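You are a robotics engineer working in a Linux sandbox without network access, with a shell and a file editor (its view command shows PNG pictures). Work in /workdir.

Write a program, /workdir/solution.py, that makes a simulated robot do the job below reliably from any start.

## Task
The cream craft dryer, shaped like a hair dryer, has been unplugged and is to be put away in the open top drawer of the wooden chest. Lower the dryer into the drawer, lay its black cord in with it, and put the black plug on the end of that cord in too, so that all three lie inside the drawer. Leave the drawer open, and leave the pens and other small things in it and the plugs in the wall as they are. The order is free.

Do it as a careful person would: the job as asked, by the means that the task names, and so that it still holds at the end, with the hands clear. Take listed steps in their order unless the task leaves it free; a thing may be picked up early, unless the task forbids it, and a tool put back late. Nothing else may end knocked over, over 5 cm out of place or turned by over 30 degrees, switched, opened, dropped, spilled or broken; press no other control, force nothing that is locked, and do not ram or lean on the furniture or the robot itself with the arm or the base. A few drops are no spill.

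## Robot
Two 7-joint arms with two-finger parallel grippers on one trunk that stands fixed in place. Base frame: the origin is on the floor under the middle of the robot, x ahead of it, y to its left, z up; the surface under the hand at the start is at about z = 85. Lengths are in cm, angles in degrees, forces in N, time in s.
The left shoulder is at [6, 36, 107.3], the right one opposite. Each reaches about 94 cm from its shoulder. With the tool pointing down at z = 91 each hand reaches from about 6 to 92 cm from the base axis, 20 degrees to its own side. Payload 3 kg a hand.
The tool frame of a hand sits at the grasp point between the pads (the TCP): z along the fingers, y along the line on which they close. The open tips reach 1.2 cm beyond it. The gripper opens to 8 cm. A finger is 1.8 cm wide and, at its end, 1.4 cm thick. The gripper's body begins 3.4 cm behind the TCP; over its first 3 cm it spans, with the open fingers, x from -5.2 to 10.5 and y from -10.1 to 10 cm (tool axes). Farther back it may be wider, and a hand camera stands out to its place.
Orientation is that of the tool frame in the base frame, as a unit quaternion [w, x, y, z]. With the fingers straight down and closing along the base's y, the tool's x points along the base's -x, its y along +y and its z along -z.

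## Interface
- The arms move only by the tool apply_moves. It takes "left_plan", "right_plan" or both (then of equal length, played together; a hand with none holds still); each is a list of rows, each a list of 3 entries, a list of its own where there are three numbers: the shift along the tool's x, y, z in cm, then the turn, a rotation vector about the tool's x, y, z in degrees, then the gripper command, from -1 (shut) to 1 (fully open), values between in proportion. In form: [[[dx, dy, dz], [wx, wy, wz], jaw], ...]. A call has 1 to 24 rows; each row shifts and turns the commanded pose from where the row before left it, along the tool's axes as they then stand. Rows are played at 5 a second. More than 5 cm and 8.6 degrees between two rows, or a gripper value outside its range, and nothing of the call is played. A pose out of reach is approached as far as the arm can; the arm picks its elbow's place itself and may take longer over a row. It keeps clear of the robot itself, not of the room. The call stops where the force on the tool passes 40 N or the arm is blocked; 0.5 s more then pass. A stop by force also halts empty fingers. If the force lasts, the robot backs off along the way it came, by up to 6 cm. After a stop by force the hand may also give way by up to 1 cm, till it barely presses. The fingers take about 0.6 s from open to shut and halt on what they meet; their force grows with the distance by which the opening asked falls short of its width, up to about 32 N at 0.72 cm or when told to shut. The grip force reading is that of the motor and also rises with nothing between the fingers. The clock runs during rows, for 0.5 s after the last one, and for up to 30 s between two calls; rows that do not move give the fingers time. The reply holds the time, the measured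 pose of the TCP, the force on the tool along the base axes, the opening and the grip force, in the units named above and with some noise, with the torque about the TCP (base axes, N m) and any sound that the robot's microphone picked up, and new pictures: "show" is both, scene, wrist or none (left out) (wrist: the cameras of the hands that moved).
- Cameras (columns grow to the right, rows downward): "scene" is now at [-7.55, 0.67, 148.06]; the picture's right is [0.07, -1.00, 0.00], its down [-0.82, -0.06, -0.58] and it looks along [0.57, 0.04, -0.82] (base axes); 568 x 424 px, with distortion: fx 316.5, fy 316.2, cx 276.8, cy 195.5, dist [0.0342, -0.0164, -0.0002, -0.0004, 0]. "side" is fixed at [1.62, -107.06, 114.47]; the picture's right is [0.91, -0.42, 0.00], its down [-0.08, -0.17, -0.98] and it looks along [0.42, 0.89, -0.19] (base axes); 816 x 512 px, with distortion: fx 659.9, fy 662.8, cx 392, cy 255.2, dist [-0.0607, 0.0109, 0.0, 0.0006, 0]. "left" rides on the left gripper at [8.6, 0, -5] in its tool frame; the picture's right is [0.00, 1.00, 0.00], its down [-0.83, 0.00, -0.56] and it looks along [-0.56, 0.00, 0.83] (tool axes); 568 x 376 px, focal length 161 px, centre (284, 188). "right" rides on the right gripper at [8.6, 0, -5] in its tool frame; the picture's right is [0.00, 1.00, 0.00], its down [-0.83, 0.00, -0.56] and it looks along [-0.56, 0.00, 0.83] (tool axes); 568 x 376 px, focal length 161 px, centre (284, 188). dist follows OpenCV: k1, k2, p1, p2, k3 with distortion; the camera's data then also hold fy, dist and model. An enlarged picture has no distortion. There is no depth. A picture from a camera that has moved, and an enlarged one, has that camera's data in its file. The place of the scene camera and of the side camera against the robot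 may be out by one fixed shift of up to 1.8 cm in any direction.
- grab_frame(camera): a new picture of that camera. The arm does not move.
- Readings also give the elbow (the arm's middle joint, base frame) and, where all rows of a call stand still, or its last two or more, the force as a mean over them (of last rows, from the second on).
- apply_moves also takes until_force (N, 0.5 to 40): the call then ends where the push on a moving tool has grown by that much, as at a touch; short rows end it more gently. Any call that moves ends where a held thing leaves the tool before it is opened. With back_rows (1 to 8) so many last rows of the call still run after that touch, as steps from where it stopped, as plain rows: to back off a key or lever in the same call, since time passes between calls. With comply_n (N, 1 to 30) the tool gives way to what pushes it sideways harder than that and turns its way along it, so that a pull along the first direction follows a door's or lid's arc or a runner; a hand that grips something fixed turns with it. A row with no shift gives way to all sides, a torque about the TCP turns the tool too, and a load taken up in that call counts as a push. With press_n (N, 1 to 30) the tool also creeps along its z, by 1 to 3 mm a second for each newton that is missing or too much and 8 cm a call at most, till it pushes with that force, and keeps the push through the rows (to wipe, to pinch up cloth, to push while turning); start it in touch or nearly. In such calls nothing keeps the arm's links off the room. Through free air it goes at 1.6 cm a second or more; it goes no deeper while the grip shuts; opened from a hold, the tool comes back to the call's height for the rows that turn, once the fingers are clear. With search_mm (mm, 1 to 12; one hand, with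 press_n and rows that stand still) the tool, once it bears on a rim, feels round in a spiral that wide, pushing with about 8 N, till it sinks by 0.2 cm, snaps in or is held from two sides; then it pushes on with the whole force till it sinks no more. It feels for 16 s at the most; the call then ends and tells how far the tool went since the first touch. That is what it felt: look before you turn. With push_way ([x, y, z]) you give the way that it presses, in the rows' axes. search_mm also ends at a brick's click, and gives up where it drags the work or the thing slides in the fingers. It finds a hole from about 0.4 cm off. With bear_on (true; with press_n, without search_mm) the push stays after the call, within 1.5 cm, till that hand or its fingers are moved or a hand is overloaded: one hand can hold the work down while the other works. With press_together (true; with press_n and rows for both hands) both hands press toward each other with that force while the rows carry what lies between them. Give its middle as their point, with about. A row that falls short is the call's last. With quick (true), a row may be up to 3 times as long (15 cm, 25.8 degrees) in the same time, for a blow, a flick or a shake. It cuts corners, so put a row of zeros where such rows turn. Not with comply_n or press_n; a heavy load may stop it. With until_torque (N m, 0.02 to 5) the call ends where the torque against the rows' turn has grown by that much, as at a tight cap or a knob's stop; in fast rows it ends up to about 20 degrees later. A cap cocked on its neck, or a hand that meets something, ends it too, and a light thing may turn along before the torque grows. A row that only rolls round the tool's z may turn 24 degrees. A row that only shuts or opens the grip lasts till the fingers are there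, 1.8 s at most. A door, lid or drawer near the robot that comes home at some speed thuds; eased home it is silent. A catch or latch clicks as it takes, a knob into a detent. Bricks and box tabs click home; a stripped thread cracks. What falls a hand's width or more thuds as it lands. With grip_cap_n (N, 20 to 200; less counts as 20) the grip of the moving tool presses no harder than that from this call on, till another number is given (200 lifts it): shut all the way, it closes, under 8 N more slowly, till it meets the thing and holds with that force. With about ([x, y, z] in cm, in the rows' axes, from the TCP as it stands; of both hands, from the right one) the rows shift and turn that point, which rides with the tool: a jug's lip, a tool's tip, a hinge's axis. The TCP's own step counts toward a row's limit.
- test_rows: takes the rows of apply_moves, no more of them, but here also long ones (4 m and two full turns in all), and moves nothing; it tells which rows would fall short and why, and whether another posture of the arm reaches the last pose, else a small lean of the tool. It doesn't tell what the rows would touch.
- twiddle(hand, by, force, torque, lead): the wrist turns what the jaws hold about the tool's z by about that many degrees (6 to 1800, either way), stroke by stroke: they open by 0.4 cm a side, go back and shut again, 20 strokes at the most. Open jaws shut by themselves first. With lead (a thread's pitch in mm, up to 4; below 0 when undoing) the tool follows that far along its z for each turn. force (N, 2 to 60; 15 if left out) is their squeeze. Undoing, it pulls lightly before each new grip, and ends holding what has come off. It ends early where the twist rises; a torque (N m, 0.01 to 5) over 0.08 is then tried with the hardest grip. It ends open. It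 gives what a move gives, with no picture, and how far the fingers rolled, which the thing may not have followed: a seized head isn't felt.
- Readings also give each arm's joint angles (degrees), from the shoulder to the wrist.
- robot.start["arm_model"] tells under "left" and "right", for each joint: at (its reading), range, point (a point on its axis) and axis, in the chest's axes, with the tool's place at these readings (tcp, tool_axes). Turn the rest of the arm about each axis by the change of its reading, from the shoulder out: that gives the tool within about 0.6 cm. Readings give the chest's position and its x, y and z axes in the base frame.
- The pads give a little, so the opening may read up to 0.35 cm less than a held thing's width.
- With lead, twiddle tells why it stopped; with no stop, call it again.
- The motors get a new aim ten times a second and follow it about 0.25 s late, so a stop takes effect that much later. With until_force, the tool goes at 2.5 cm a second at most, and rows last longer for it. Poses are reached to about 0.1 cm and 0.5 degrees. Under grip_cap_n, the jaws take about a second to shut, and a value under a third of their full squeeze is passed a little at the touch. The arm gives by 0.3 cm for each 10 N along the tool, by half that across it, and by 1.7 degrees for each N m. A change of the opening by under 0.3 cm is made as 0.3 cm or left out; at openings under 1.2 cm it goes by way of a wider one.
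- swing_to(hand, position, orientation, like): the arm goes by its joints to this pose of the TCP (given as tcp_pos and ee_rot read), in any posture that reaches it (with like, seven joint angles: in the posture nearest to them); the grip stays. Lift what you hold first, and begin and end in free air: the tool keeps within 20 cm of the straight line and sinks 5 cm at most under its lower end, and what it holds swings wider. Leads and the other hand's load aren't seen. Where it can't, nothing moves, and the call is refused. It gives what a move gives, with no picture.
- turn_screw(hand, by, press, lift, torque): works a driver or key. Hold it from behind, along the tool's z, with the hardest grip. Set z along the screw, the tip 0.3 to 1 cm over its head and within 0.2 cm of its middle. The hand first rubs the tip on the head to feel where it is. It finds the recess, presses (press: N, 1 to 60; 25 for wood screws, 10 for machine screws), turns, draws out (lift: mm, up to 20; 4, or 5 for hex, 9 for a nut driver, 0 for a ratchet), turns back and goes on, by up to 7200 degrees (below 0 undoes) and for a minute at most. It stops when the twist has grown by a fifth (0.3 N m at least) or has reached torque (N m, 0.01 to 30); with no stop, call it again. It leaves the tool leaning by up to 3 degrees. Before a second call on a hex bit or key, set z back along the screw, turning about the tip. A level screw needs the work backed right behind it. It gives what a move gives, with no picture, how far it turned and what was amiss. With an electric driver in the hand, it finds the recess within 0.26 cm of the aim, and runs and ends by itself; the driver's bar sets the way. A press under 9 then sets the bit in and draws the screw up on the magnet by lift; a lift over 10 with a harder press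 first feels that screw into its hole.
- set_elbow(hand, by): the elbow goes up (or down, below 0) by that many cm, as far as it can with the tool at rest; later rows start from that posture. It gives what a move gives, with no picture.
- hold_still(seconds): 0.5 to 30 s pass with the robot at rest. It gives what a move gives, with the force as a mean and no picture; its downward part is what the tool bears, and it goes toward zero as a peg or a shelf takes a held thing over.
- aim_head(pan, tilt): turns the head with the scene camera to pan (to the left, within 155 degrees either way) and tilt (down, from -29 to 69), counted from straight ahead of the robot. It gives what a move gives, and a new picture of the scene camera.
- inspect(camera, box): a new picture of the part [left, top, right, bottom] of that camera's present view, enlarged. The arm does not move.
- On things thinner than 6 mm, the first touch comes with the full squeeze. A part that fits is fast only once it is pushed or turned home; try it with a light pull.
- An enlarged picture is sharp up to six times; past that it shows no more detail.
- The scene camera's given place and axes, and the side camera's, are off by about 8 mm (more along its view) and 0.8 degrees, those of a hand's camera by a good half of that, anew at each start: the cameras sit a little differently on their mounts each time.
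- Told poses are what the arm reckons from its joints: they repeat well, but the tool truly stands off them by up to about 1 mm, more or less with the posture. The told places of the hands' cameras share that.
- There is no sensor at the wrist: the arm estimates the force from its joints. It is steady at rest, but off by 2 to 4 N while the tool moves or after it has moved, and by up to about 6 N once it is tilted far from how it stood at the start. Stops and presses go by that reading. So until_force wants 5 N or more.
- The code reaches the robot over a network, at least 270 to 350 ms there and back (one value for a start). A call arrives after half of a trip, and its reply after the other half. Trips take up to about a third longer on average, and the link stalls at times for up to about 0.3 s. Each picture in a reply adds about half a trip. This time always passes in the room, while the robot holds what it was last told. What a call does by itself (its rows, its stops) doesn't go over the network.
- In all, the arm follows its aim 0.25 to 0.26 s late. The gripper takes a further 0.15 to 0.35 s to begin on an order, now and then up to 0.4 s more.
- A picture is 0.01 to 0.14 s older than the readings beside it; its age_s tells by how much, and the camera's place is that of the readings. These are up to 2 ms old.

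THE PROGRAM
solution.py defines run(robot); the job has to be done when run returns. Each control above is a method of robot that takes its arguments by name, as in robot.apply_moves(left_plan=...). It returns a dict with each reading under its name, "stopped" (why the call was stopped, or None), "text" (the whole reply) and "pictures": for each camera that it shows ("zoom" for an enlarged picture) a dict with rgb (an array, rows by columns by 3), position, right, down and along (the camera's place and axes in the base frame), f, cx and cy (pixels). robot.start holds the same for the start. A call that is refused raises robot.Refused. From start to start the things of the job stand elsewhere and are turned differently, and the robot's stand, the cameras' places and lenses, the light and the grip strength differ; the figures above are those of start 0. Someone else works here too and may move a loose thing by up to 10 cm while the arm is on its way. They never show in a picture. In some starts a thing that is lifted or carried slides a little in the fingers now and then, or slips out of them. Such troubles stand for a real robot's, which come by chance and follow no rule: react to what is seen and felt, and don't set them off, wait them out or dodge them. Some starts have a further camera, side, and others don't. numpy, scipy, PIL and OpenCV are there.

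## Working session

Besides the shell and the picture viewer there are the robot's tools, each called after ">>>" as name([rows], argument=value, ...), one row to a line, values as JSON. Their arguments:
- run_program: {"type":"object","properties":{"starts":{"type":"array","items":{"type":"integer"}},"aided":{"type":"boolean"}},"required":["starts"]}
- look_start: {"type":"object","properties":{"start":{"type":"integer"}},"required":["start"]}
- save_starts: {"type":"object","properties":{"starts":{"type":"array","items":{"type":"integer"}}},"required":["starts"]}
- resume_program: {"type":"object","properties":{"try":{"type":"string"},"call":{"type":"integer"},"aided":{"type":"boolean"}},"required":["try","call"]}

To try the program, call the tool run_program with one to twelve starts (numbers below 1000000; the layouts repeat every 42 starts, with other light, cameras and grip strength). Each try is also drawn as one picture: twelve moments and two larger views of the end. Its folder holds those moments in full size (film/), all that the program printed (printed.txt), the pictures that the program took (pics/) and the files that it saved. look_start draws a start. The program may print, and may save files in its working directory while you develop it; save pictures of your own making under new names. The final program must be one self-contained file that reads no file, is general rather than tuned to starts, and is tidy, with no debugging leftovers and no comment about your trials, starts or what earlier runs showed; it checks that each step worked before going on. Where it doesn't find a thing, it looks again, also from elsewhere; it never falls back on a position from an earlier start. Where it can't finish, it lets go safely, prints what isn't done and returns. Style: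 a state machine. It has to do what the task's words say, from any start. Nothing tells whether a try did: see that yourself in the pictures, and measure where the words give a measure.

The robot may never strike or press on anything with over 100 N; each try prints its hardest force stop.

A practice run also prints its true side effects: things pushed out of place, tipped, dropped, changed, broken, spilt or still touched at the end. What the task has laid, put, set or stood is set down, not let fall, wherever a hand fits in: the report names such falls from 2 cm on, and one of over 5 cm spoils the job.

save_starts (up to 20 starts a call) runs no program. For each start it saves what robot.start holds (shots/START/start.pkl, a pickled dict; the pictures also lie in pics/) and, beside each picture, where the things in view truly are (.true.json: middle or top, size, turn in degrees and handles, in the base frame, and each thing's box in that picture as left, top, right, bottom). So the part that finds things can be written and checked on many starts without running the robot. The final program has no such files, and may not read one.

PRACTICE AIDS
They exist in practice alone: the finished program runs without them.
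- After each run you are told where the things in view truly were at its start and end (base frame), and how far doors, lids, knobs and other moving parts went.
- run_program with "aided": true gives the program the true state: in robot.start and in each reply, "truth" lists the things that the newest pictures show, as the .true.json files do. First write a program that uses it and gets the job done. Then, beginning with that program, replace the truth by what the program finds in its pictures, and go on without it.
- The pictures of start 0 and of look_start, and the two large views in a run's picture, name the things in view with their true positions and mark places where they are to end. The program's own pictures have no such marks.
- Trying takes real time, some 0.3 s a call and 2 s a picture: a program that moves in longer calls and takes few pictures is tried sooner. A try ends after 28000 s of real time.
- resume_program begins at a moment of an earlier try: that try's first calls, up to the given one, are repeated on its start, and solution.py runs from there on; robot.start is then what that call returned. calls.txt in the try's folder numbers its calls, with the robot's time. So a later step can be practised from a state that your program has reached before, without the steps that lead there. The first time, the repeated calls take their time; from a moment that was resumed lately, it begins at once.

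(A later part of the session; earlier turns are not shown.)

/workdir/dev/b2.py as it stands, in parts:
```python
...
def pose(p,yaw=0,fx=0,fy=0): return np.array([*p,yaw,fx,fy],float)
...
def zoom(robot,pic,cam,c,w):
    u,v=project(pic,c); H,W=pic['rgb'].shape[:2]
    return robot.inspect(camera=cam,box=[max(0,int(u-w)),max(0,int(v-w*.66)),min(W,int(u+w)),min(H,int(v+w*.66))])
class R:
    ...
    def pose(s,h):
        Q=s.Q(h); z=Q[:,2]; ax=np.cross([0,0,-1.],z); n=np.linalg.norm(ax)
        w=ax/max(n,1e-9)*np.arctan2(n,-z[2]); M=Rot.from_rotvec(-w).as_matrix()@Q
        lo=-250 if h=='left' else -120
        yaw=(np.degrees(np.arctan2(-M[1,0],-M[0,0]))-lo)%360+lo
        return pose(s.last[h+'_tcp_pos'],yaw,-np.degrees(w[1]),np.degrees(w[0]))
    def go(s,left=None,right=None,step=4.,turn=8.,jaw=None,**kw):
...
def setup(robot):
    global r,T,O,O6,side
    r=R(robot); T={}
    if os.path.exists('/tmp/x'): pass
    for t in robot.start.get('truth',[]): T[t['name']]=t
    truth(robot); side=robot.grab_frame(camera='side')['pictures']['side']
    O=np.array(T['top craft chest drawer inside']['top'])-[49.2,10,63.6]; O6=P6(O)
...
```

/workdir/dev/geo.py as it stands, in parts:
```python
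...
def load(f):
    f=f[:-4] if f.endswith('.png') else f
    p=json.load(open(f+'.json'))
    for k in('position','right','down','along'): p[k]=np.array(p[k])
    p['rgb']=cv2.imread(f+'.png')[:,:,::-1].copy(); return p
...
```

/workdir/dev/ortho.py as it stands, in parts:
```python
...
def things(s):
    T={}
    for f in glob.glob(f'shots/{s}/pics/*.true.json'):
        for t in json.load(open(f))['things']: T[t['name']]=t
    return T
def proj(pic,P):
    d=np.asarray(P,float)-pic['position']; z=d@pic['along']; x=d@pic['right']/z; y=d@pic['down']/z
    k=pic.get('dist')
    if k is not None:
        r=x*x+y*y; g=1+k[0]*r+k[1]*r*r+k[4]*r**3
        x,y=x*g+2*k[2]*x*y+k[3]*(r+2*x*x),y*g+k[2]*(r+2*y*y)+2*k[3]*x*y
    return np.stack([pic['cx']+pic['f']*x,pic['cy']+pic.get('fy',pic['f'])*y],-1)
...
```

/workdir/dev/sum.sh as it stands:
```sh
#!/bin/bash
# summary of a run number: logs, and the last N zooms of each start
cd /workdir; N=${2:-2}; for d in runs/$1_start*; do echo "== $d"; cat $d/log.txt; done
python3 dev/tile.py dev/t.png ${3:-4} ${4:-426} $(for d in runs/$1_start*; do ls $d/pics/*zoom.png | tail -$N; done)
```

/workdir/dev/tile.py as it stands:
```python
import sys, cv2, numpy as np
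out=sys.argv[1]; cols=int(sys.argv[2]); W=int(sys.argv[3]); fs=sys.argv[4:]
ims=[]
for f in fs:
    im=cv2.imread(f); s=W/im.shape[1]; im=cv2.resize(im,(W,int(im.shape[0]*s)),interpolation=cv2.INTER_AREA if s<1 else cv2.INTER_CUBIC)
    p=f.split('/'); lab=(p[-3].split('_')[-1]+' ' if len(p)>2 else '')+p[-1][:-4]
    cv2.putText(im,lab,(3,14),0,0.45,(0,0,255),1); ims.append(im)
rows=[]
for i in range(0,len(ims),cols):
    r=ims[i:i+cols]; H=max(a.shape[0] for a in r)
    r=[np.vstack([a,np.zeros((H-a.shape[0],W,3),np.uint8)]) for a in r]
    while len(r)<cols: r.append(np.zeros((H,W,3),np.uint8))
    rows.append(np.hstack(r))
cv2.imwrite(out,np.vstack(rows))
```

>>> run_program(starts=[0,1,3,31,38,11], aided=true)

```text
start 0: the program ran to its end; ended at 62 s after 32 calls; force stops 0; side effects: none; picture: runs/017_start0/film.png
truly, at the start (base frame, cm): craft dryer middle [77.5, -15.1, 90.9], turned 0.0 degrees; top craft chest drawer inside top [49.2, 10.0, 63.6], turned -90.0 degrees; craft dryer cord middle [58.2, -11.3, 84.8]; craft dryer plug middle [56.4, 14.1, 87.1], turned 18.0 degrees; light box power button middle [63.8, -24.5, 87.2], slid to -0.0 (shut 0.0, open 0.2); dryer switch middle [73.8, -17.8, 91.5], slid to 0.0 (shut 0.0, open 1.4); light box middle [77.8, -8.0, 86.1], turned -90.0 degrees; rubber stamp middle [65.0, 50.0, 88.9], turned 0.0 degrees; desk lamp middle [80.9, 40.0, 107.8], turned -90.0 degrees; desk lamp switch middle [88.1, 35.3, 87.2], slid to -0.0 (shut 0.0, open 0.2); eraser middle [51.9, -17.1, 64.1], turned -91.0 degrees; desk fan vanes middle [81.1, -59.0, 111.5], turned to 0.0 degrees (shut 0.0, open 180.0); desk fan speed dial middle [78.3, -59.0, 89.7], turned to 0.0 degrees (shut 0.0,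 open 120.0); desk fan middle [85.3, -59.0, 104.9], turned -90.0 degrees; highlighter middle [61.1, -5.3, 64.4], turned -95.0 degrees
truly, at the end (base frame, cm): craft dryer middle [49.5, -12.6, 67.2], turned -2.0 degrees; top craft chest drawer inside top [49.2, 10.0, 63.6], turned -90.0 degrees; craft dryer cord middle [41.5, 3.0, 65.6]; craft dryer plug middle [41.2, 32.4, 65.8], turned 40.0 degrees; rubber stamp middle [65.0, 50.0, 88.9], turned 0.0 degrees; light box power button middle [63.8, -24.5, 87.2], slid to -0.0 (shut 0.0, open 0.2)
truly, parts that move: light box power button slides from 0 (shut) to 2 (open) mm: -0 at the start, -0 to -0 on the way, -0 at the end; dryer switch slides from 0 (shut) to 14 (open) mm: 0 at the start, 0 to 0 on the way, 0 at the end; desk lamp switch slides from 0 (shut) to 2 (open) mm: -0 at the start, -0 to -0 on the way, -0 at the end; desk fan vanes turns from 0 (shut) to 180 (open) degrees: 0 at the start, 0 to 0 on the way, 0 at the end; desk fan speed dial turns from 0 (shut) to 120 (open) degrees: 0 at the start, 0 to 0 on the way, 0 at the end; top craft chest drawer slides from 0 (shut) to 393 (open) mm: 300 at the start, 300 to 300 on the way, 300 at the end

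start 1: the program ran to its end; ended at 62 s after 30 calls; force stops 0; side effects: none; picture: runs/017_start1/film.png
truly, at the start (base frame, cm): craft dryer middle [82.5, -5.1, 90.9], turned 0.0 degrees; top craft chest drawer inside top [54.2, 20.0, 63.6], turned -90.0 degrees; craft dryer cord middle [65.6, 4.4, 87.3]; craft dryer plug middle [77.6, 32.4, 86.9], turned 21.0 degrees; light box power button middle [68.8, -14.5, 87.2], slid to -0.0 (shut 0.0, open 0.2); dryer switch middle [78.8, -7.8, 91.5], slid to 0.0 (shut 0.0, open 1.4); light box middle [82.8, 2.0, 86.1], turned -90.0 degrees; desk fan vanes middle [86.1, -49.0, 111.5], turned to 0.0 degrees (shut 0.0, open 180.0); desk fan speed dial middle [83.3, -49.0, 89.7], turned to 0.0 degrees (shut 0.0, open 120.0); desk fan middle [90.3, -49.0, 104.9], turned -90.0 degrees; light box plug middle [108.8, -14.0, 100.0], turned -90.0 degrees; rubber stamp middle [70.0, 60.0, 88.9], turned 0.0 degrees; eraser middle [56.9, -7.1, 64.1], turned -91.0 degrees; light box cord middle [105.0, -9.0, 87.8]
truly, at the end (base frame, cm): craft dryer middle [54.6, -2.7, 67.2], turned 0.0 degrees; top craft chest drawer inside top [54.2, 20.0, 63.6], turned -90.0 degrees; craft dryer cord middle [41.3, 12.4, 65.0]; craft dryer plug middle [45.6, 46.6, 65.5], turned 70.0 degrees; rubber stamp middle [70.0, 60.0, 88.9], turned 0.0 degrees
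truly, parts that move: light box power button slides from 0 (shut) to 2 (open) mm: -0 at the start, -0 to -0 on the way, -0 at the end; dryer switch slides from 0 (shut) to 14 (open) mm: 0 at the start, 0 to 0 on the way, 0 at the end; desk fan vanes turns from 0 (shut) to 180 (open) degrees: 0 at the start, 0 to 0 on the way, 0 at the end; desk fan speed dial turns from 0 (shut) to 120 (open) degrees: 0 at the start, 0 to 0 on the way, 0 at the end; top craft chest drawer slides from 0 (shut) to 393 (open) mm: 300 at the start, 300 to 300 on the way, 300 at the end; desk lamp switch slides from 0 (shut) to 2 (open) mm: -0 at the start, -0 to -0 on the way, -0 at the end

start 3: the program ran to its end; ended at 58 s after 30 calls; force stops 0; side effects: none; picture: runs/017_start3/film.png
truly, at the start (base frame, cm): craft dryer middle [77.5, -10.1, 90.9], turned 0.0 degrees; top craft chest drawer inside top [49.2, 15.0, 63.6], turned -90.0 degrees; craft dryer cord middle [58.2, 4.8, 84.9]; craft dryer plug middle [58.6, 25.4, 87.0], turned 161.0 degrees; light box power button middle [63.8, -19.5, 87.2], slid to -0.0 (shut 0.0, open 0.2); dryer switch middle [73.8, -12.8, 91.5], slid to 0.0 (shut 0.0, open 1.4); rubber stamp middle [65.0, 55.0, 88.9], turned 0.0 degrees; light box middle [77.8, -3.0, 86.1], turned -90.0 degrees; desk lamp middle [80.9, 45.0, 107.8], turned -90.0 degrees; desk lamp switch middle [88.1, 40.3, 87.2], slid to -0.0 (shut 0.0, open 0.2); eraser middle [51.9, -12.1, 64.1], turned -91.0 degrees; highlighter middle [61.1, -0.3, 64.4], turned -95.0 degrees; light box cord middle [100.0, -14.0, 87.8]; light box plug middle [103.8, -19.0, 100.0], turned -90.0 degrees; eraser middle [60.8, 47.0, 64.1], turned -61.0 degrees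; pencil middle [40.5, 36.2, 63.9], turned -121.0 degrees
truly, at the end (base frame, cm): craft dryer middle [49.1, -7.4, 67.2], turned -5.0 degrees; top craft chest drawer inside top [49.2, 15.0, 63.6], turned -90.0 degrees; craft dryer cord middle [37.6, 15.1, 64.4]; craft dryer plug middle [41.1, 42.3, 65.6], turned 178.0 degrees; rubber stamp middle [65.0, 55.0, 88.9], turned 0.0 degrees
truly, parts that move: light box power button slides from 0 (shut) to 2 (open) mm: -0 at the start, -0 to -0 on the way, -0 at the end; dryer switch slides from 0 (shut) to 14 (open) mm: 0 at the start, 0 to 0 on the way, 0 at the end; desk lamp switch slides from 0 (shut) to 2 (open) mm: -0 at the start, -0 to -0 on the way, -0 at the end; desk fan vanes turns from 0 (shut) to 180 (open) degrees: 0 at the start, 0 to 0 on the way, 0 at the end; desk fan speed dial turns from 0 (shut) to 120 (open) degrees: 0 at the start, 0 to 0 on the way, 0 at the end; top craft chest drawer slides from 0 (shut) to 393 (open) mm: 300 at the start, 300 to 300 on the way, 300 at the end

start 31: the program ran to its end; ended at 64 s after 30 calls; force stops 0; side effects: none; picture: runs/017_start31/film.png
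truly, at the start (base frame, cm): craft dryer middle [82.5, -10.1, 90.9], turned 0.0 degrees; top craft chest drawer inside top [54.2, 15.0, 63.6], turned -90.0 degrees; craft dryer cord middle [77.3, 8.6, 87.1]; craft dryer plug middle [90.4, 30.8, 87.0], turned -171.0 degrees; light box power button middle [68.8, -19.5, 87.2], slid to -0.0 (shut 0.0, open 0.2); dryer switch middle [78.8, -12.8, 91.5], slid to 0.0 (shut 0.0, open 1.4); rubber stamp middle [70.0, 55.0, 88.9], turned 0.0 degrees; light box middle [82.8, -3.0, 86.1], turned -90.0 degrees; desk lamp middle [85.9, 45.0, 107.8], turned -90.0 degrees; desk lamp switch middle [93.1, 40.3, 87.2], slid to -0.0 (shut 0.0, open 0.2)
truly, at the end (base frame, cm): craft dryer middle [54.4, -7.7, 67.2], turned 0.0 degrees; top craft chest drawer inside top [54.2, 15.0, 63.6], turned -90.0 degrees; craft dryer cord middle [42.9, 11.6, 64.2]; craft dryer plug middle [45.0, 41.8, 65.6], turned -130.0 degrees; rubber stamp middle [70.0, 55.0, 88.9], turned 0.0 degrees
truly, parts that move: light box power button slides from 0 (shut) to 2 (open) mm: -0 at the start, -0 to -0 on the way, -0 at the end; dryer switch slides from 0 (shut) to 14 (open) mm: 0 at the start, 0 to 0 on the way, 0 at the end; desk lamp switch slides from 0 (shut) to 2 (open) mm: -0 at the start, -0 to -0 on the way, -0 at the end; top craft chest drawer slides from 0 (shut) to 393 (open) mm: 300 at the start, 300 to 300 on the way, 300 at the end

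start 38: the program ran to its end; ended at 62 s after 30 calls; force stops 0; side effects: none; picture: runs/017_start38/film.png
truly, at the start (base frame, cm): craft dryer middle [77.5, -5.1, 90.9], turned 0.0 degrees; top craft chest drawer inside top [49.2, 20.0, 63.6], turned -90.0 degrees; craft dryer cord middle [68.6, 2.9, 88.9]; craft dryer plug middle [83.6, 30.3, 87.1], turned -20.0 degrees; rubber stamp middle [65.0, 60.0, 88.9], turned 0.0 degrees; desk fan vanes middle [81.1, -49.0, 111.5], turned to 0.0 degrees (shut 0.0, open 180.0); desk lamp middle [80.9, 50.0, 107.8], turned -90.0 degrees; desk fan speed dial middle [78.3, -49.0, 89.7], turned to 0.0 degrees (shut 0.0, open 120.0); paint palette middle [72.8, -81.0, 85.2], turned -85.0 degrees; desk fan middle [85.3, -49.0, 104.9], turned -90.0 degrees
truly, at the end (base frame, cm): craft dryer middle [49.4, -2.6, 67.2], turned 0.0 degrees; top craft chest drawer inside top [49.2, 20.0, 63.6], turned -90.0 degrees; craft dryer cord middle [39.1, 11.0, 65.4]; craft dryer plug middle [39.9, 46.8, 65.6], turned 10.0 degrees; rubber stamp middle [65.0, 60.0, 88.9], turned 0.0 degrees
truly, parts that move: desk fan vanes turns from 0 (shut) to 180 (open) degrees: 0 at the start, 0 to 0 on the way, 0 at the end; desk fan speed dial turns from 0 (shut) to 120 (open) degrees: 0 at the start, 0 to 0 on the way, 0 at the end; light box power button slides from 0 (shut) to 2 (open) mm: -0 at the start, -0 to -0 on the way, -0 at the end; dryer switch slides from 0 (shut) to 14 (open) mm: 0 at the start, 0 to 0 on the way, 0 at the end; top craft chest drawer slides from 0 (shut) to 393 (open) mm: 300 at the start, 300 to 300.1 on the way, 300.1 at the end

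start 11: the program ran to its end; ended at 56 s after 30 calls; force stops 0; side effects: none; picture: runs/017_start11/film.png
truly, at the start (base frame, cm): craft dryer middle [77.5, -10.1, 90.9], turned 0.0 degrees; top craft chest drawer inside top [49.2, 15.0, 63.6], turned -90.0 degrees; craft dryer cord middle [57.4, 1.5, 82.2]; craft dryer plug middle [63.1, 28.6, 86.9], turned -91.0 degrees; dryer switch middle [73.8, -12.8, 91.5], slid to 0.0 (shut 0.0, open 1.4); light box power button middle [63.8, -19.5, 87.2], slid to -0.0 (shut 0.0, open 0.2); light box middle [77.8, -3.0, 86.1], turned -90.0 degrees; rubber stamp middle [65.0, 55.0, 88.9], turned 0.0 degrees; desk lamp middle [80.9, 45.0, 107.8], turned -90.0 degrees
truly, at the end (base frame, cm): craft dryer middle [49.5, -7.7, 67.2], turned 0.0 degrees; top craft chest drawer inside top [49.2, 15.0, 63.6], turned -90.0 degrees; craft dryer cord middle [34.2, 8.3, 65.5]; craft dryer plug middle [40.3, 43.6, 65.4], turned -76.0 degrees; rubber stamp middle [65.0, 55.0, 88.9], turned 0.0 degrees
truly, parts that move: dryer switch slides from 0 (shut) to 14 (open) mm: 0 at the start, 0 to 0 on the way, 0 at the end; light box power button slides from 0 (shut) to 2 (open) mm: -0 at the start, -0 to -0 on the way, -0 at the end; desk fan vanes turns from 0 (shut) to 180 (open) degrees: 0 at the start, 0 to 0 on the way, 0 at the end; desk fan speed dial turns from 0 (shut) to 120 (open) degrees: 0 at the start, 0 to 0 on the way, 0 at the end; top craft chest drawer slides from 0 (shut) to 393 (open) mm: 300 at the start, 300 to 300.3 on the way, 300.3 at the end
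```

```bash
cd /workdir; bash dev/sum.sh 017 2 4 426
```

```text
== runs/017_start0
plug [56. 14. 87.] 18.0 3 hand [-72.   0.  10.] 3.57
DRYER MOVED [76.4, -15.1, 90.9] -12.0
dryer [ 77.2 -10.   91.3] [-12.  14.   0.]
STOPPED 47.8 stopped in row 8 (left hand): the arm was blocked; the commanded pose  [ 39.8  37.5  66.1 -71.7] (3.57, 32.4)
put [ 39.8  37.5  66.1 -71.7   0.4  -0.3] [49.2 -7.5 68.   0.2 14.1 -0.1]
end  dryer [ 49.5 -12.6  67.2] y-2.0 t0; cordtop 68.1;  plug [41.2 32.4 65.8] y40.0 t49; MOVED pencil1 0.3 -1; unseen ['pencil0']
== runs/017_start1
plug [73. 22. 87.] -339.0 29 hand [-69.   0.  10.] 3.57
dryer [ 77.2 -10.   91.3] [ 0. 18.  0.]
put [ 39.7  37.6  65.4 -69.    0.1   0.1] [49.2 -7.5 68.4  0.2 17.9 -0.1]
end  dryer [ 49.6 -12.7  67.2] y0.0 t0; cordtop 67.6;  plug [40.6 36.6 65.5] y70.0 t29; MOVED pencil1 0.9 -8; unseen ['pencil0']
== runs/017_start11
plug [63. 24. 87.] -91.0 27 hand [-1.  0. 10.] 3.76
dryer [ 77.2 -10.   91.3] [ 0. 14.  0.]
put [39.8 37.5 66.2 -1.1  0.   0.2] [49.3 -7.6 68.6  0.2 13.8 -0.3]
end  dryer [ 49.5 -12.7  67.2] y0.0 t0; cordtop 68.3;  plug [40.3 38.6 65.4] y-76.0 t65; unseen ['pencil0']
== runs/017_start3
plug [59. 20. 87.] -199.0 20 hand [-109.    0.   10.] 3.56
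dryer [ 77.2 -10.   91.3] [ 0. 14.  0.]
put [  39.7   37.6   65.5 -109.     0.     0.2] [49.2 -7.5 67.9  0.2 13.6  0. ]
end  dryer [ 49.1 -12.4  67.2] y-5.0 t0; cordtop 66.1;  plug [41.1 37.3 65.6] y178.0 t46; MOVED pencil1 1.1 5; unseen ['pencil0']
== runs/017_start31
plug [85. 26. 87.] -171.0 27 hand [-81.  18.  10.] 3.6
dryer [ 77.2 -10.   91.3] [ 0. 14.  0.]
put [ 39.7  37.5  66.9 -81.2  -0.1   0.1] [49.1 -7.6 67.9  0.3 14.  -0.1]
end  dryer [ 49.4 -12.7  67.2] y0.0 t0; cordtop 65.6;  plug [40.  36.8 65.6] y-130.0 t29; unseen ['pencil0']
== runs/017_start38
plug [84. 20. 87.] -20.0 2 hand [-110.    0.   10.] 3.56
dryer [ 77.2 -10.   91.3] [ 0. 14.  0.]
STOPPED 47.4 stopped in row 9 (left hand): the arm was blocked (hand on something o [  39.8   37.5   65.4 -110. ] (3.56, 38.4)
put [  39.8   37.5   65.4 -110.     0.2    0.3] [49.2 -7.4 68.2  0.1 13.9 -0.3]
end  dryer [ 49.4 -12.6  67.2] y0.0 t0; cordtop 69.9;  plug [39.9 36.8 65.6] y10.0 t17; MOVED pencil1 0.9 -1; unseen ['pencil0']
```

View /workdir/dev/t.png

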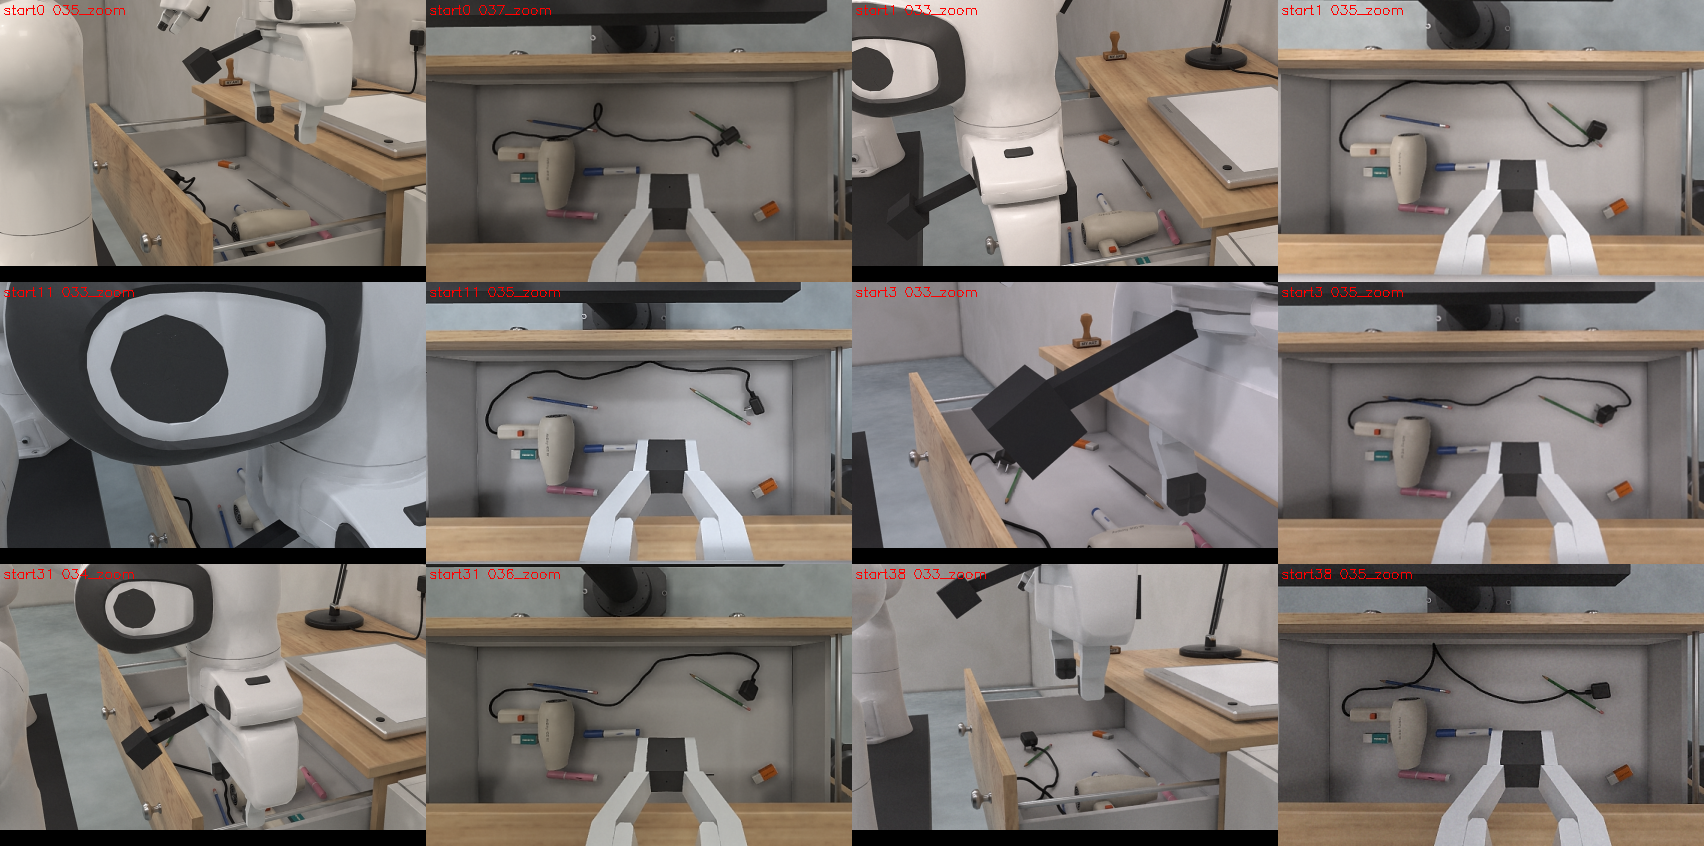

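```bash
cd /workdir; cat > dev/v1.py <<'E'
def run(robot):
    setup(robot)
    def L(x,y,z,a=-90,fx=0): return pose([x,y,z],a,fx)+O6
    r.go(left=pose([42,30,108]),right=pose([42,-25,108]),jaw=-1)
    o=r.go(left=L(46,25,108,0,-15),right=L(46,-15,108,0,-15),show='both')
    p=np.array(T['craft dryer plug']['centre']); d=np.array(T['craft dryer']['centre'])
    for P in (pose(p+[5,0,9],0,-20),pose(p+[-6,0,7],0,0),pose(p+[0,-8,5],90,0),pose(p+[0,5,5],-90,0)):
        o=r.go(left=P,jaw=1,show='wrist'); zoom(robot,o['pictures']['left'],'left',p,55)
    r.go(left=L(46,35,108,0,-15))
    for P in (pose(d+[0,2,14],0,0),pose(d+[-10,2,8],0,10),pose(d+[-2,2,13],180,20)):
        if P[3]: r.go(right=pose(d+[-12,2,16],180,20))
        o=r.go(right=P,jaw=1,show='wrist'); zoom(robot,o['pictures']['right'],'right',d,150)
E
cat dev/b2.py dev/v1.py > solution.py; python3 - <<'E'
import sys; sys.path.insert(0,'dev')
from ortho import *
for s in range(40):
    T=things(s); O=np.array(T['top craft chest drawer inside']['top'])-[49.2,10,63.6]; p=T['craft dryer plug']; d=pickle.load(open(f'shots/{s}/start.pkl','rb'))
    print(s,O[:2].round(),(p['centre']-O).round()[:2],p['yaw'],p['tilt'],np.round(d['left_tcp_pos']),np.round(d['right_tcp_pos']),np.round(d['left_ee_rot'],1)[1:3],np.round(d['right_ee_rot'],1)[1:3],sep='')
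E
```

```text
0[0. 0.][56. 14.]18.03[ 57.  26. 110.][ 56. -26. 104.][0. 1.][0. 1.]
1[ 5. 10.][73. 22.]21.029[ 45.  36. 113.][ 65. -15. 107.][0. 1.][-0.  1.]
2[5. 0.][74. 24.]99.029[ 63.  28. 105.][ 60. -17. 107.][0. 1.][0. 1.]
3[0. 5.][59. 20.]161.020[ 54.  38. 105.][ 61. -15. 104.][0. 1.][0. 1.]
4[ 0. 10.][56. 24.]-14.028[ 47.  28. 113.][ 62. -16. 110.][0. 1.][0. 1.]
5[0. 5.][60. 20.]165.017[ 49.  34. 108.][ 68. -14. 113.][0. 1.][0. 1.]
6[0. 5.][85. 23.]86.030[ 60.  28. 109.][ 67. -14. 106.][-0.  1.][0. 1.]
7[0. 5.][57. 32.]-114.045[ 59.  28. 110.][ 40. -60. 108.][-0.  1.][-0.  1.]
8[0. 5.][74. 22.]138.028[ 46.  26. 115.][ 55. -18. 104.][0. 1.][0. 1.]
9[0. 5.][77. 21.]-1.026[ 55.  36. 114.][ 61. -12. 114.][0. 1.][0. 1.]
10[5. 5.][57. 24.]-113.045[ 53.  24. 107.][ 40. -61. 104.][0. 1.][0. 1.]
11[0. 5.][63. 24.]-91.027[ 49.  27. 114.][ 59. -13. 114.][-0.  1.][0. 1.]
12[5. 5.][65. 23.]-139.018[ 46.  29. 108.][ 40. -61. 107.][0. 1.][-0.  1.]
13[0. 0.][87. 27.]89.030[ 54.  26. 105.][ 52. -22. 111.][0. 1.][-0.  1.]
14[0. 0.][58. 15.]169.022[ 53.  25. 110.][ 52. -14. 111.][-0.  1.][0. 1.]
15[0. 5.][76. 25.]-114.06[ 54.  39. 105.][ 53. -18. 113.][-0.  1.][0. 1.]
16[0. 5.][84. 23.]77.088[ 53.  34. 110.][ 54. -20. 109.][0. 1.][0. 1.]
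17[0. 5.][58. 30.]141.028[ 52.  33. 104.][ 63. -17. 114.][0. 1.][0. 1.]
18[0. 5.][72. 25.]2.018[ 59.  38. 110.][ 55. -20. 105.][0. 1.][0. 1.]
19[ 0. 10.][87. 25.]-102.04[ 48.  39. 107.][ 61. -12. 105.][0. 1.][-0.  1.]
20[0. 0.][74. 27.]-169.028[ 49.  20. 109.][ 63. -23. 108.][0. 1.][0. 1.]
21[0. 0.][75. 24.]-26.01[ 51.  28. 113.][ 57. -25. 108.][0. 1.][0. 1.]
22[0. 5.][57.  9.]-171.028[ 50.  33. 110.][ 61. -13. 109.][-0.  1.][-0.  1.]
23[0. 0.][68. 27.]-11.00[ 56.  29. 105.][ 62. -21. 106.][0. 1.][0. 1.]
24[5. 0.][79. 18.]169.030[ 50.  18. 110.][ 57. -16. 111.][0. 1.][0. 1.]
25[0. 5.][73. 22.]-169.029[ 45.  26. 114.][ 63. -15. 105.][0. 1.][0. 1.]
26[0. 0.][84. 26.]158.029[ 52.  23. 109.][ 38. -63. 107.][-0.  1.][0. 1.]
27[ 0. 10.][60. 32.]92.028[ 50.  37. 109.][ 42. -57. 104.][0. 1.][0. 1.]
28[0. 5.][67. 28.]-147.012[ 47.  34. 109.][ 59. -19. 108.][0. 1.][0. 1.]
29[ 0. 10.][64. 22.]-155.019[ 50.  39. 110.][ 42. -57. 111.][0. 1.][-0.  1.]
30[0. 0.][57. 29.]-149.098[ 44.  21. 114.][ 54. -25. 108.][0. 1.][0. 1.]
31[5. 5.][85. 26.]-171.027[ 56.  38. 110.][ 59. -13. 112.][0. 1.][0. 1.]
32[0. 5.][63. 17.]61.03[ 45.  28. 113.][ 50. -18. 107.][0. 1.][0. 1.]
33[0. 0.][58.  1.]26.02[ 45.  19. 106.][ 57. -26. 107.][0. 1.][0. 1.]
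34[0. 0.][71. 23.]119.028[ 62.  25. 111.][ 52. -23. 106.][0. 1.][0. 1.]
35[0. 0.][74. 28.]168.027[ 43.  23. 109.][ 51. -20. 113.][0. 1.][0. 1.]
36[ 5. 10.][84. 26.]146.023[ 51.  30. 109.][ 69. -11. 104.][0. 1.][0. 1.]
37[5. 5.][64. 24.]39.01[ 56.  28. 105.][ 57. -22. 112.][0. 1.][0. 1.]
38[ 0. 10.][84. 20.]-20.02[ 52.  33. 110.][ 42. -57. 106.][0. 1.][0. 1.]
39[0. 5.][79. 23.]146.028[ 52.  34. 114.][ 63. -19. 109.][0. 1.][0. 1.]
```

>>> run_program(starts=[11], aided=true)

```text
start 11: the program ran to its end; ended at 40 s after 20 calls; force stops 0; side effects: none; picture: runs/018_start11/film.png
truly, at the start (base frame, cm): craft dryer middle [77.5, -10.1, 90.9], turned 0.0 degrees; top craft chest drawer inside top [49.2, 15.0, 63.6], turned -90.0 degrees; craft dryer cord middle [57.4, 1.5, 82.2]; craft dryer plug middle [63.1, 28.6, 86.9], turned -91.0 degrees; dryer switch middle [73.8, -12.8, 91.5], slid to 0.0 (shut 0.0, open 1.4); light box power button middle [63.8, -19.5, 87.2], slid to -0.0 (shut 0.0, open 0.2); light box middle [77.8, -3.0, 86.1], turned -90.0 degrees; rubber stamp middle [65.0, 55.0, 88.9], turned 0.0 degrees; desk lamp middle [80.9, 45.0, 107.8], turned -90.0 degrees
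truly, at the end (base frame, cm): craft dryer middle [77.5, -10.1, 90.9], turned 0.0 degrees; top craft chest drawer inside top [49.2, 15.0, 63.6], turned -90.0 degrees; craft dryer cord middle [57.4, 1.5, 82.2]; craft dryer plug middle [63.1, 28.6, 86.9], turned -91.0 degrees; dryer switch middle [73.8, -12.8, 91.5], slid to 0.0 (shut 0.0, open 1.4); light box middle [77.8, -3.0, 86.1], turned -90.0 degrees; light box power button middle [63.8, -19.5, 87.2], slid to -0.0 (shut 0.0, open 0.2); light box plug middle [103.8, -19.0, 100.0], turned -90.0 degrees; light box cord middle [100.0, -14.0, 87.8]; rubber stamp middle [65.0, 55.0, 88.9], turned 0.0 degrees; desk lamp plug middle [103.8, 21.0, 100.0], turned -90.0 degrees; desk lamp middle [80.9, 45.0, 107.8], turned -90.0 degrees; highlighter middle [61.1, -0.3, 64.4], turned -95.0 degrees; desk lamp cord middle [98.8, 25.9, 87.7]; pencil middle [40.5, 36.2, 63.9], turned -121.0 degrees
truly, parts that move: dryer switch slides from 0 (shut) to 14 (open) mm: 0 at the start, 0 to 0 on the way, 0 at the end; light box power button slides from 0 (shut) to 2 (open) mm: -0 at the start, -0 to -0 on the way, -0 at the end; top craft chest drawer slides from 0 (shut) to 393 (open) mm: 300 at the start, 300 to 300 on the way, 300 at the end; desk lamp switch slides from 0 (shut) to 2 (open) mm: -0 at the start, -0 to -0 on the way, -0 at the end
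```

```bash
cd /workdir; d=runs/018_start11; cat $d/log.txt; python3 dev/tile.py dev/t.png 3 560 $(ls $d/pics/00[3-5]_{left,right}.png 2>/dev/null | head -2) $d/pics/*zoom.png
```

```text
(no output)
```

View /workdir/dev/t.png

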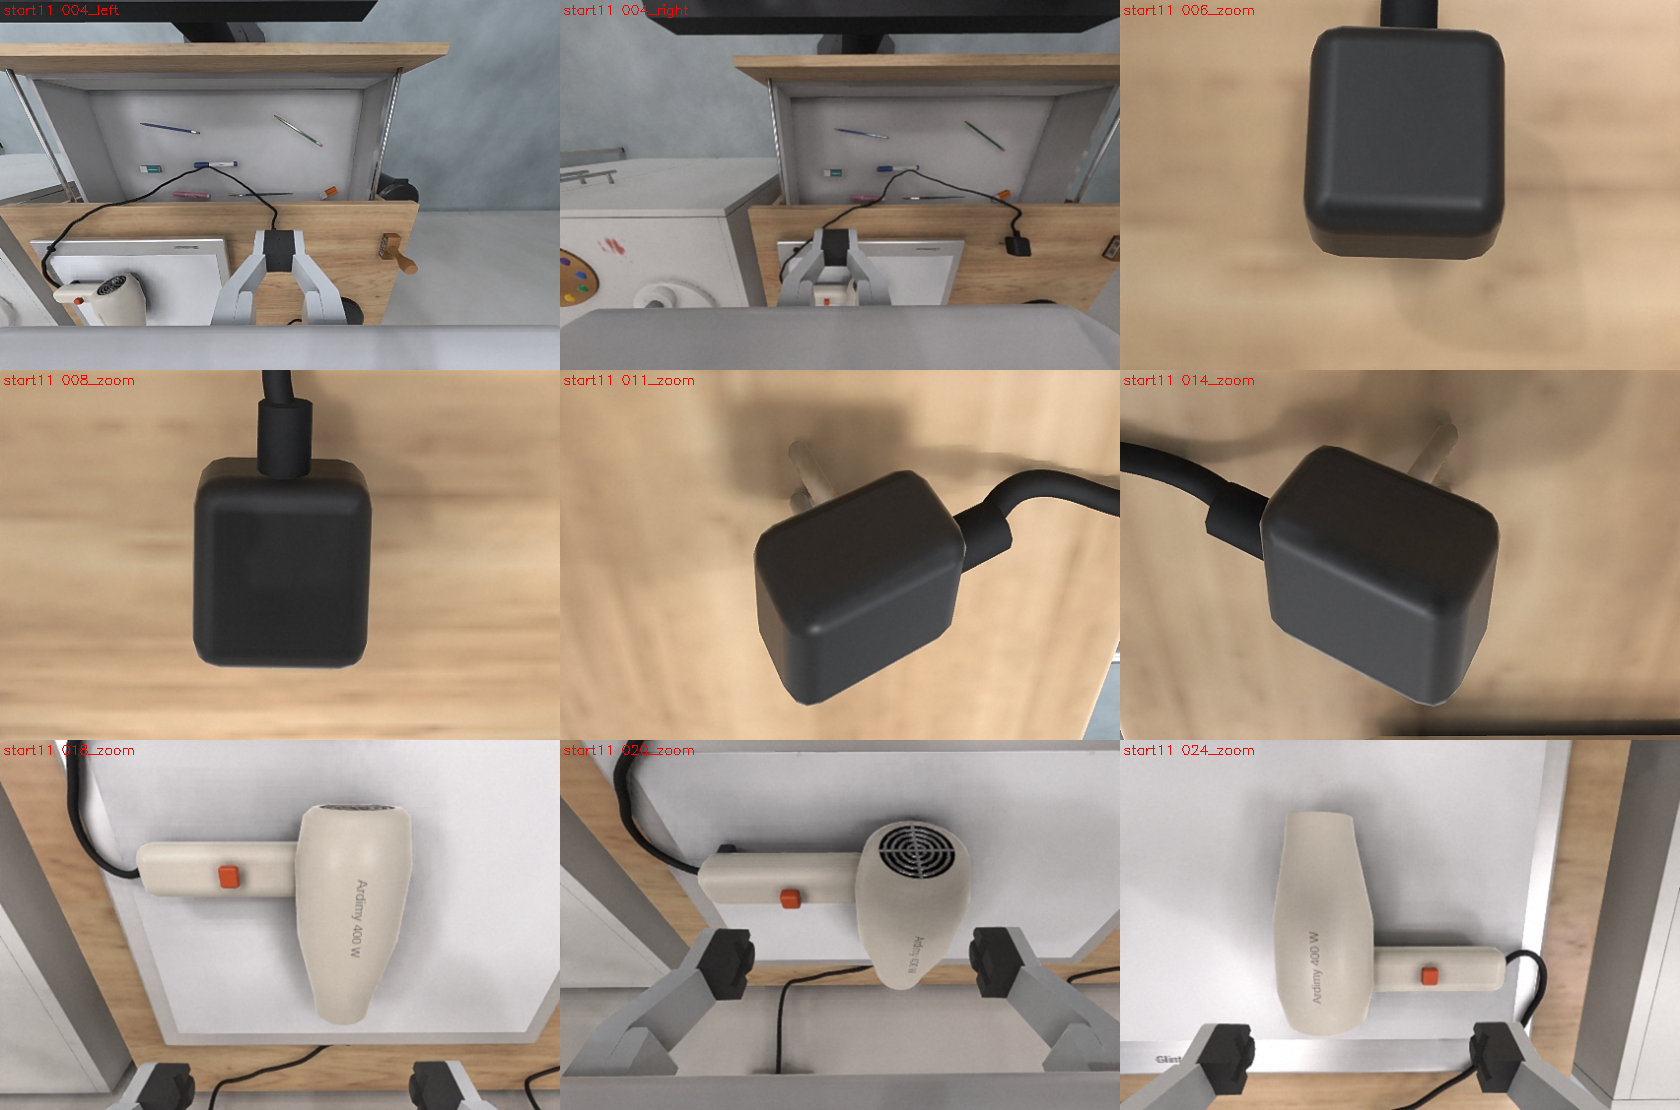

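```bash
cd /workdir; cat > dev/col.py <<'E'
import sys; sys.path.insert(0,'dev')
from ortho import *
rows=[]
for s in range(40):
    T=things(s); O=np.array(T['top craft chest drawer inside']['top'])-[49.2,10,63.6]; d=pickle.load(open(f'shots/{s}/start.pkl','rb'))
    for cam in ('scene','right','left'):
        p=d['pictures'][cam]; im=cv2.GaussianBlur(p['rgb'].astype(np.float32),(0,0),1)+4
        def at(P):
            u,v=proj(p,O+P).round().astype(int)
            if not(2<u<im.shape[1]-2 and 2<v<im.shape[0]-2): return np.full(3,np.nan)
            return im[v,u]
        U=np.log(im[...,0]/im[...,2]); L=im.max(-1)
        h,e=np.histogram(U[(L>np.percentile(L,40))&(L<250)],np.arange(-.5,.4,.01)); u0=e[np.argmax(np.convolve(h,np.hanning(9),'same'))]+.005
        pts=dict(box=[70,5,87.2],floor=[47,17,63.6],barrel=[75,-10,94.4],handle=[73.8,-21,91.1],wood=[58,42,85],wall=[105,0,100])
        c={k:at(v) for k,v in pts.items()}
        rows.append((s,cam,u0,c))
for cam in ('scene','right','left'):
    R=[r for r in rows if r[1]==cam]; print(cam,'u0',np.percentile([r[2] for r in R],[0,10,50,90,100]).round(2))
    for k in pts:
        u=[np.log(r[3][k][0]/r[3][k][2])-r[2] for r in R]; l=[r[3][k].max() for r in R]
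        print('  ',k,np.nanpercentile(u,[0,10,25,50,75,90,100]).round(2),np.nanpercentile(l,[0,10,50,90,100]).round())
print({k:(v if k!='rgb' else v.shape) for k,v in d['pictures']['scene'].items()})
import json; print(json.load(open('runs/018_start11/pics/006_zoom.json')),cv2.imread('runs/018_start11/pics/006_zoom.png').shape,cv2.imread('runs/016_start0/pics/033_zoom.png').shape)
print([k for k in d if k!='pictures'])
E
python3 dev/col.py 2>/dev/null
```

```text
scene u0 [-0.12 -0.03  0.05  0.14  0.17]
   box [-0.03 -0.02 -0.02 -0.02 -0.01 -0.01 -0.  ] [111. 159. 192. 212. 249.]
   floor [-0.01  0.    0.    0.01  0.01  0.02  0.03] [111. 135. 157. 177. 193.]
   barrel [-0.01  0.06  0.09  0.09  0.1   0.1   0.11] [125. 158. 177. 198. 240.]
   handle [-0.02 -0.01  0.05  0.08  0.09  0.1   0.29] [140. 161. 186. 216. 243.]
   wood [0.38 0.4  0.41 0.43 0.44 0.46 0.47] [122. 157. 178. 201. 223.]
   wall [0.05 0.05 0.05 0.06 0.06 0.06 0.07] [122. 156. 170. 190. 226.]
right u0 [-0.06 -0.01  0.04  0.13  0.15]
   box [-0.05 -0.04 -0.03 -0.03 -0.02 -0.01  0.  ] [117. 162. 181. 212. 225.]
   floor [-0.03 -0.02 -0.01 -0.01  0.    0.01  0.05] [111. 119. 151. 169. 191.]
   barrel [-0.05  0.    0.04  0.08  0.09  0.1   0.36] [ 35.  46. 157. 189. 216.]
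   handle [0.02 0.06 0.07 0.08 0.09 0.1  0.11] [141. 158. 174. 202. 214.]
   wood [0.41 0.41 0.42 0.42 0.43 0.43 0.43] [140. 144. 161. 183. 189.]
   wall [-0.03 -0.01 -0.    0.04  0.04  0.05  0.07] [118. 127. 155. 182. 201.]
left u0 [-0.08 -0.03  0.06  0.12  0.15]
   box [-0.08 -0.04 -0.03 -0.02 -0.02 -0.01  0.04] [ 37. 156. 180. 206. 226.]
   floor [-0.01 -0.01 -0.01 -0.    0.    0.01  0.02] [121. 134. 149. 177. 208.]
   barrel [-0.06 -0.02  0.04  0.08  0.09  0.09  0.1 ] [135. 155. 171. 203. 210.]
   handle [0.07 0.08 0.08 0.09 0.11 0.24 0.69] [107. 152. 178. 202. 216.]
   wood [0.38 0.39 0.4  0.4  0.41 0.42 0.43] [144. 156. 173. 205. 220.]
   wall [-0.03 -0.03 -0.02  0.03  0.05  0.05  0.07] [124. 142. 161. 185. 199.]
{'position': array([ -6.76,   0.74, 149.01]), 'right': array([ 0.0756, -0.9971,  0.    ]), 'down': array([-0.7524, -0.0571, -0.6562]), 'along': array([ 0.6544,  0.0496, -0.7546]), 'f': 292.2, 'cx': 276.8, 'cy': 195.5, 'fy': 291.9, 'dist': array([ 0.0342, -0.0164, -0.0002, -0.0004,  0.    ]), 'model': 'radial', 'age_s': 0.037, 'rgb': (424, 568, 3)}
{'position': [61.74, 28.72, 103.61], 'right': [-0.0039, 1.0, 0.0043], 'down': [0.9701, 0.0027, 0.2424], 'along': [0.2423, 0.005, -0.9701], 'f': 832.8, 'cx': 294.3, 'cy': 327.4, 'age_s': 0.029} (376, 568, 3) (421, 568, 3)
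['stopped', 'text', 't', 'left_tcp_pos', 'left_ee_rot', 'left_ft_force', 'left_moment', 'left_width', 'left_finger_force', 'left_joint angles', 'left_elbow', 'right_tcp_pos', 'right_ee_rot', 'right_ft_force', 'right_moment', 'right_width', 'right_finger_force', 'right_joint angles', 'right_elbow', 'chest position', 'chest axes', 'head pan, tilt', 'arm_model']
```

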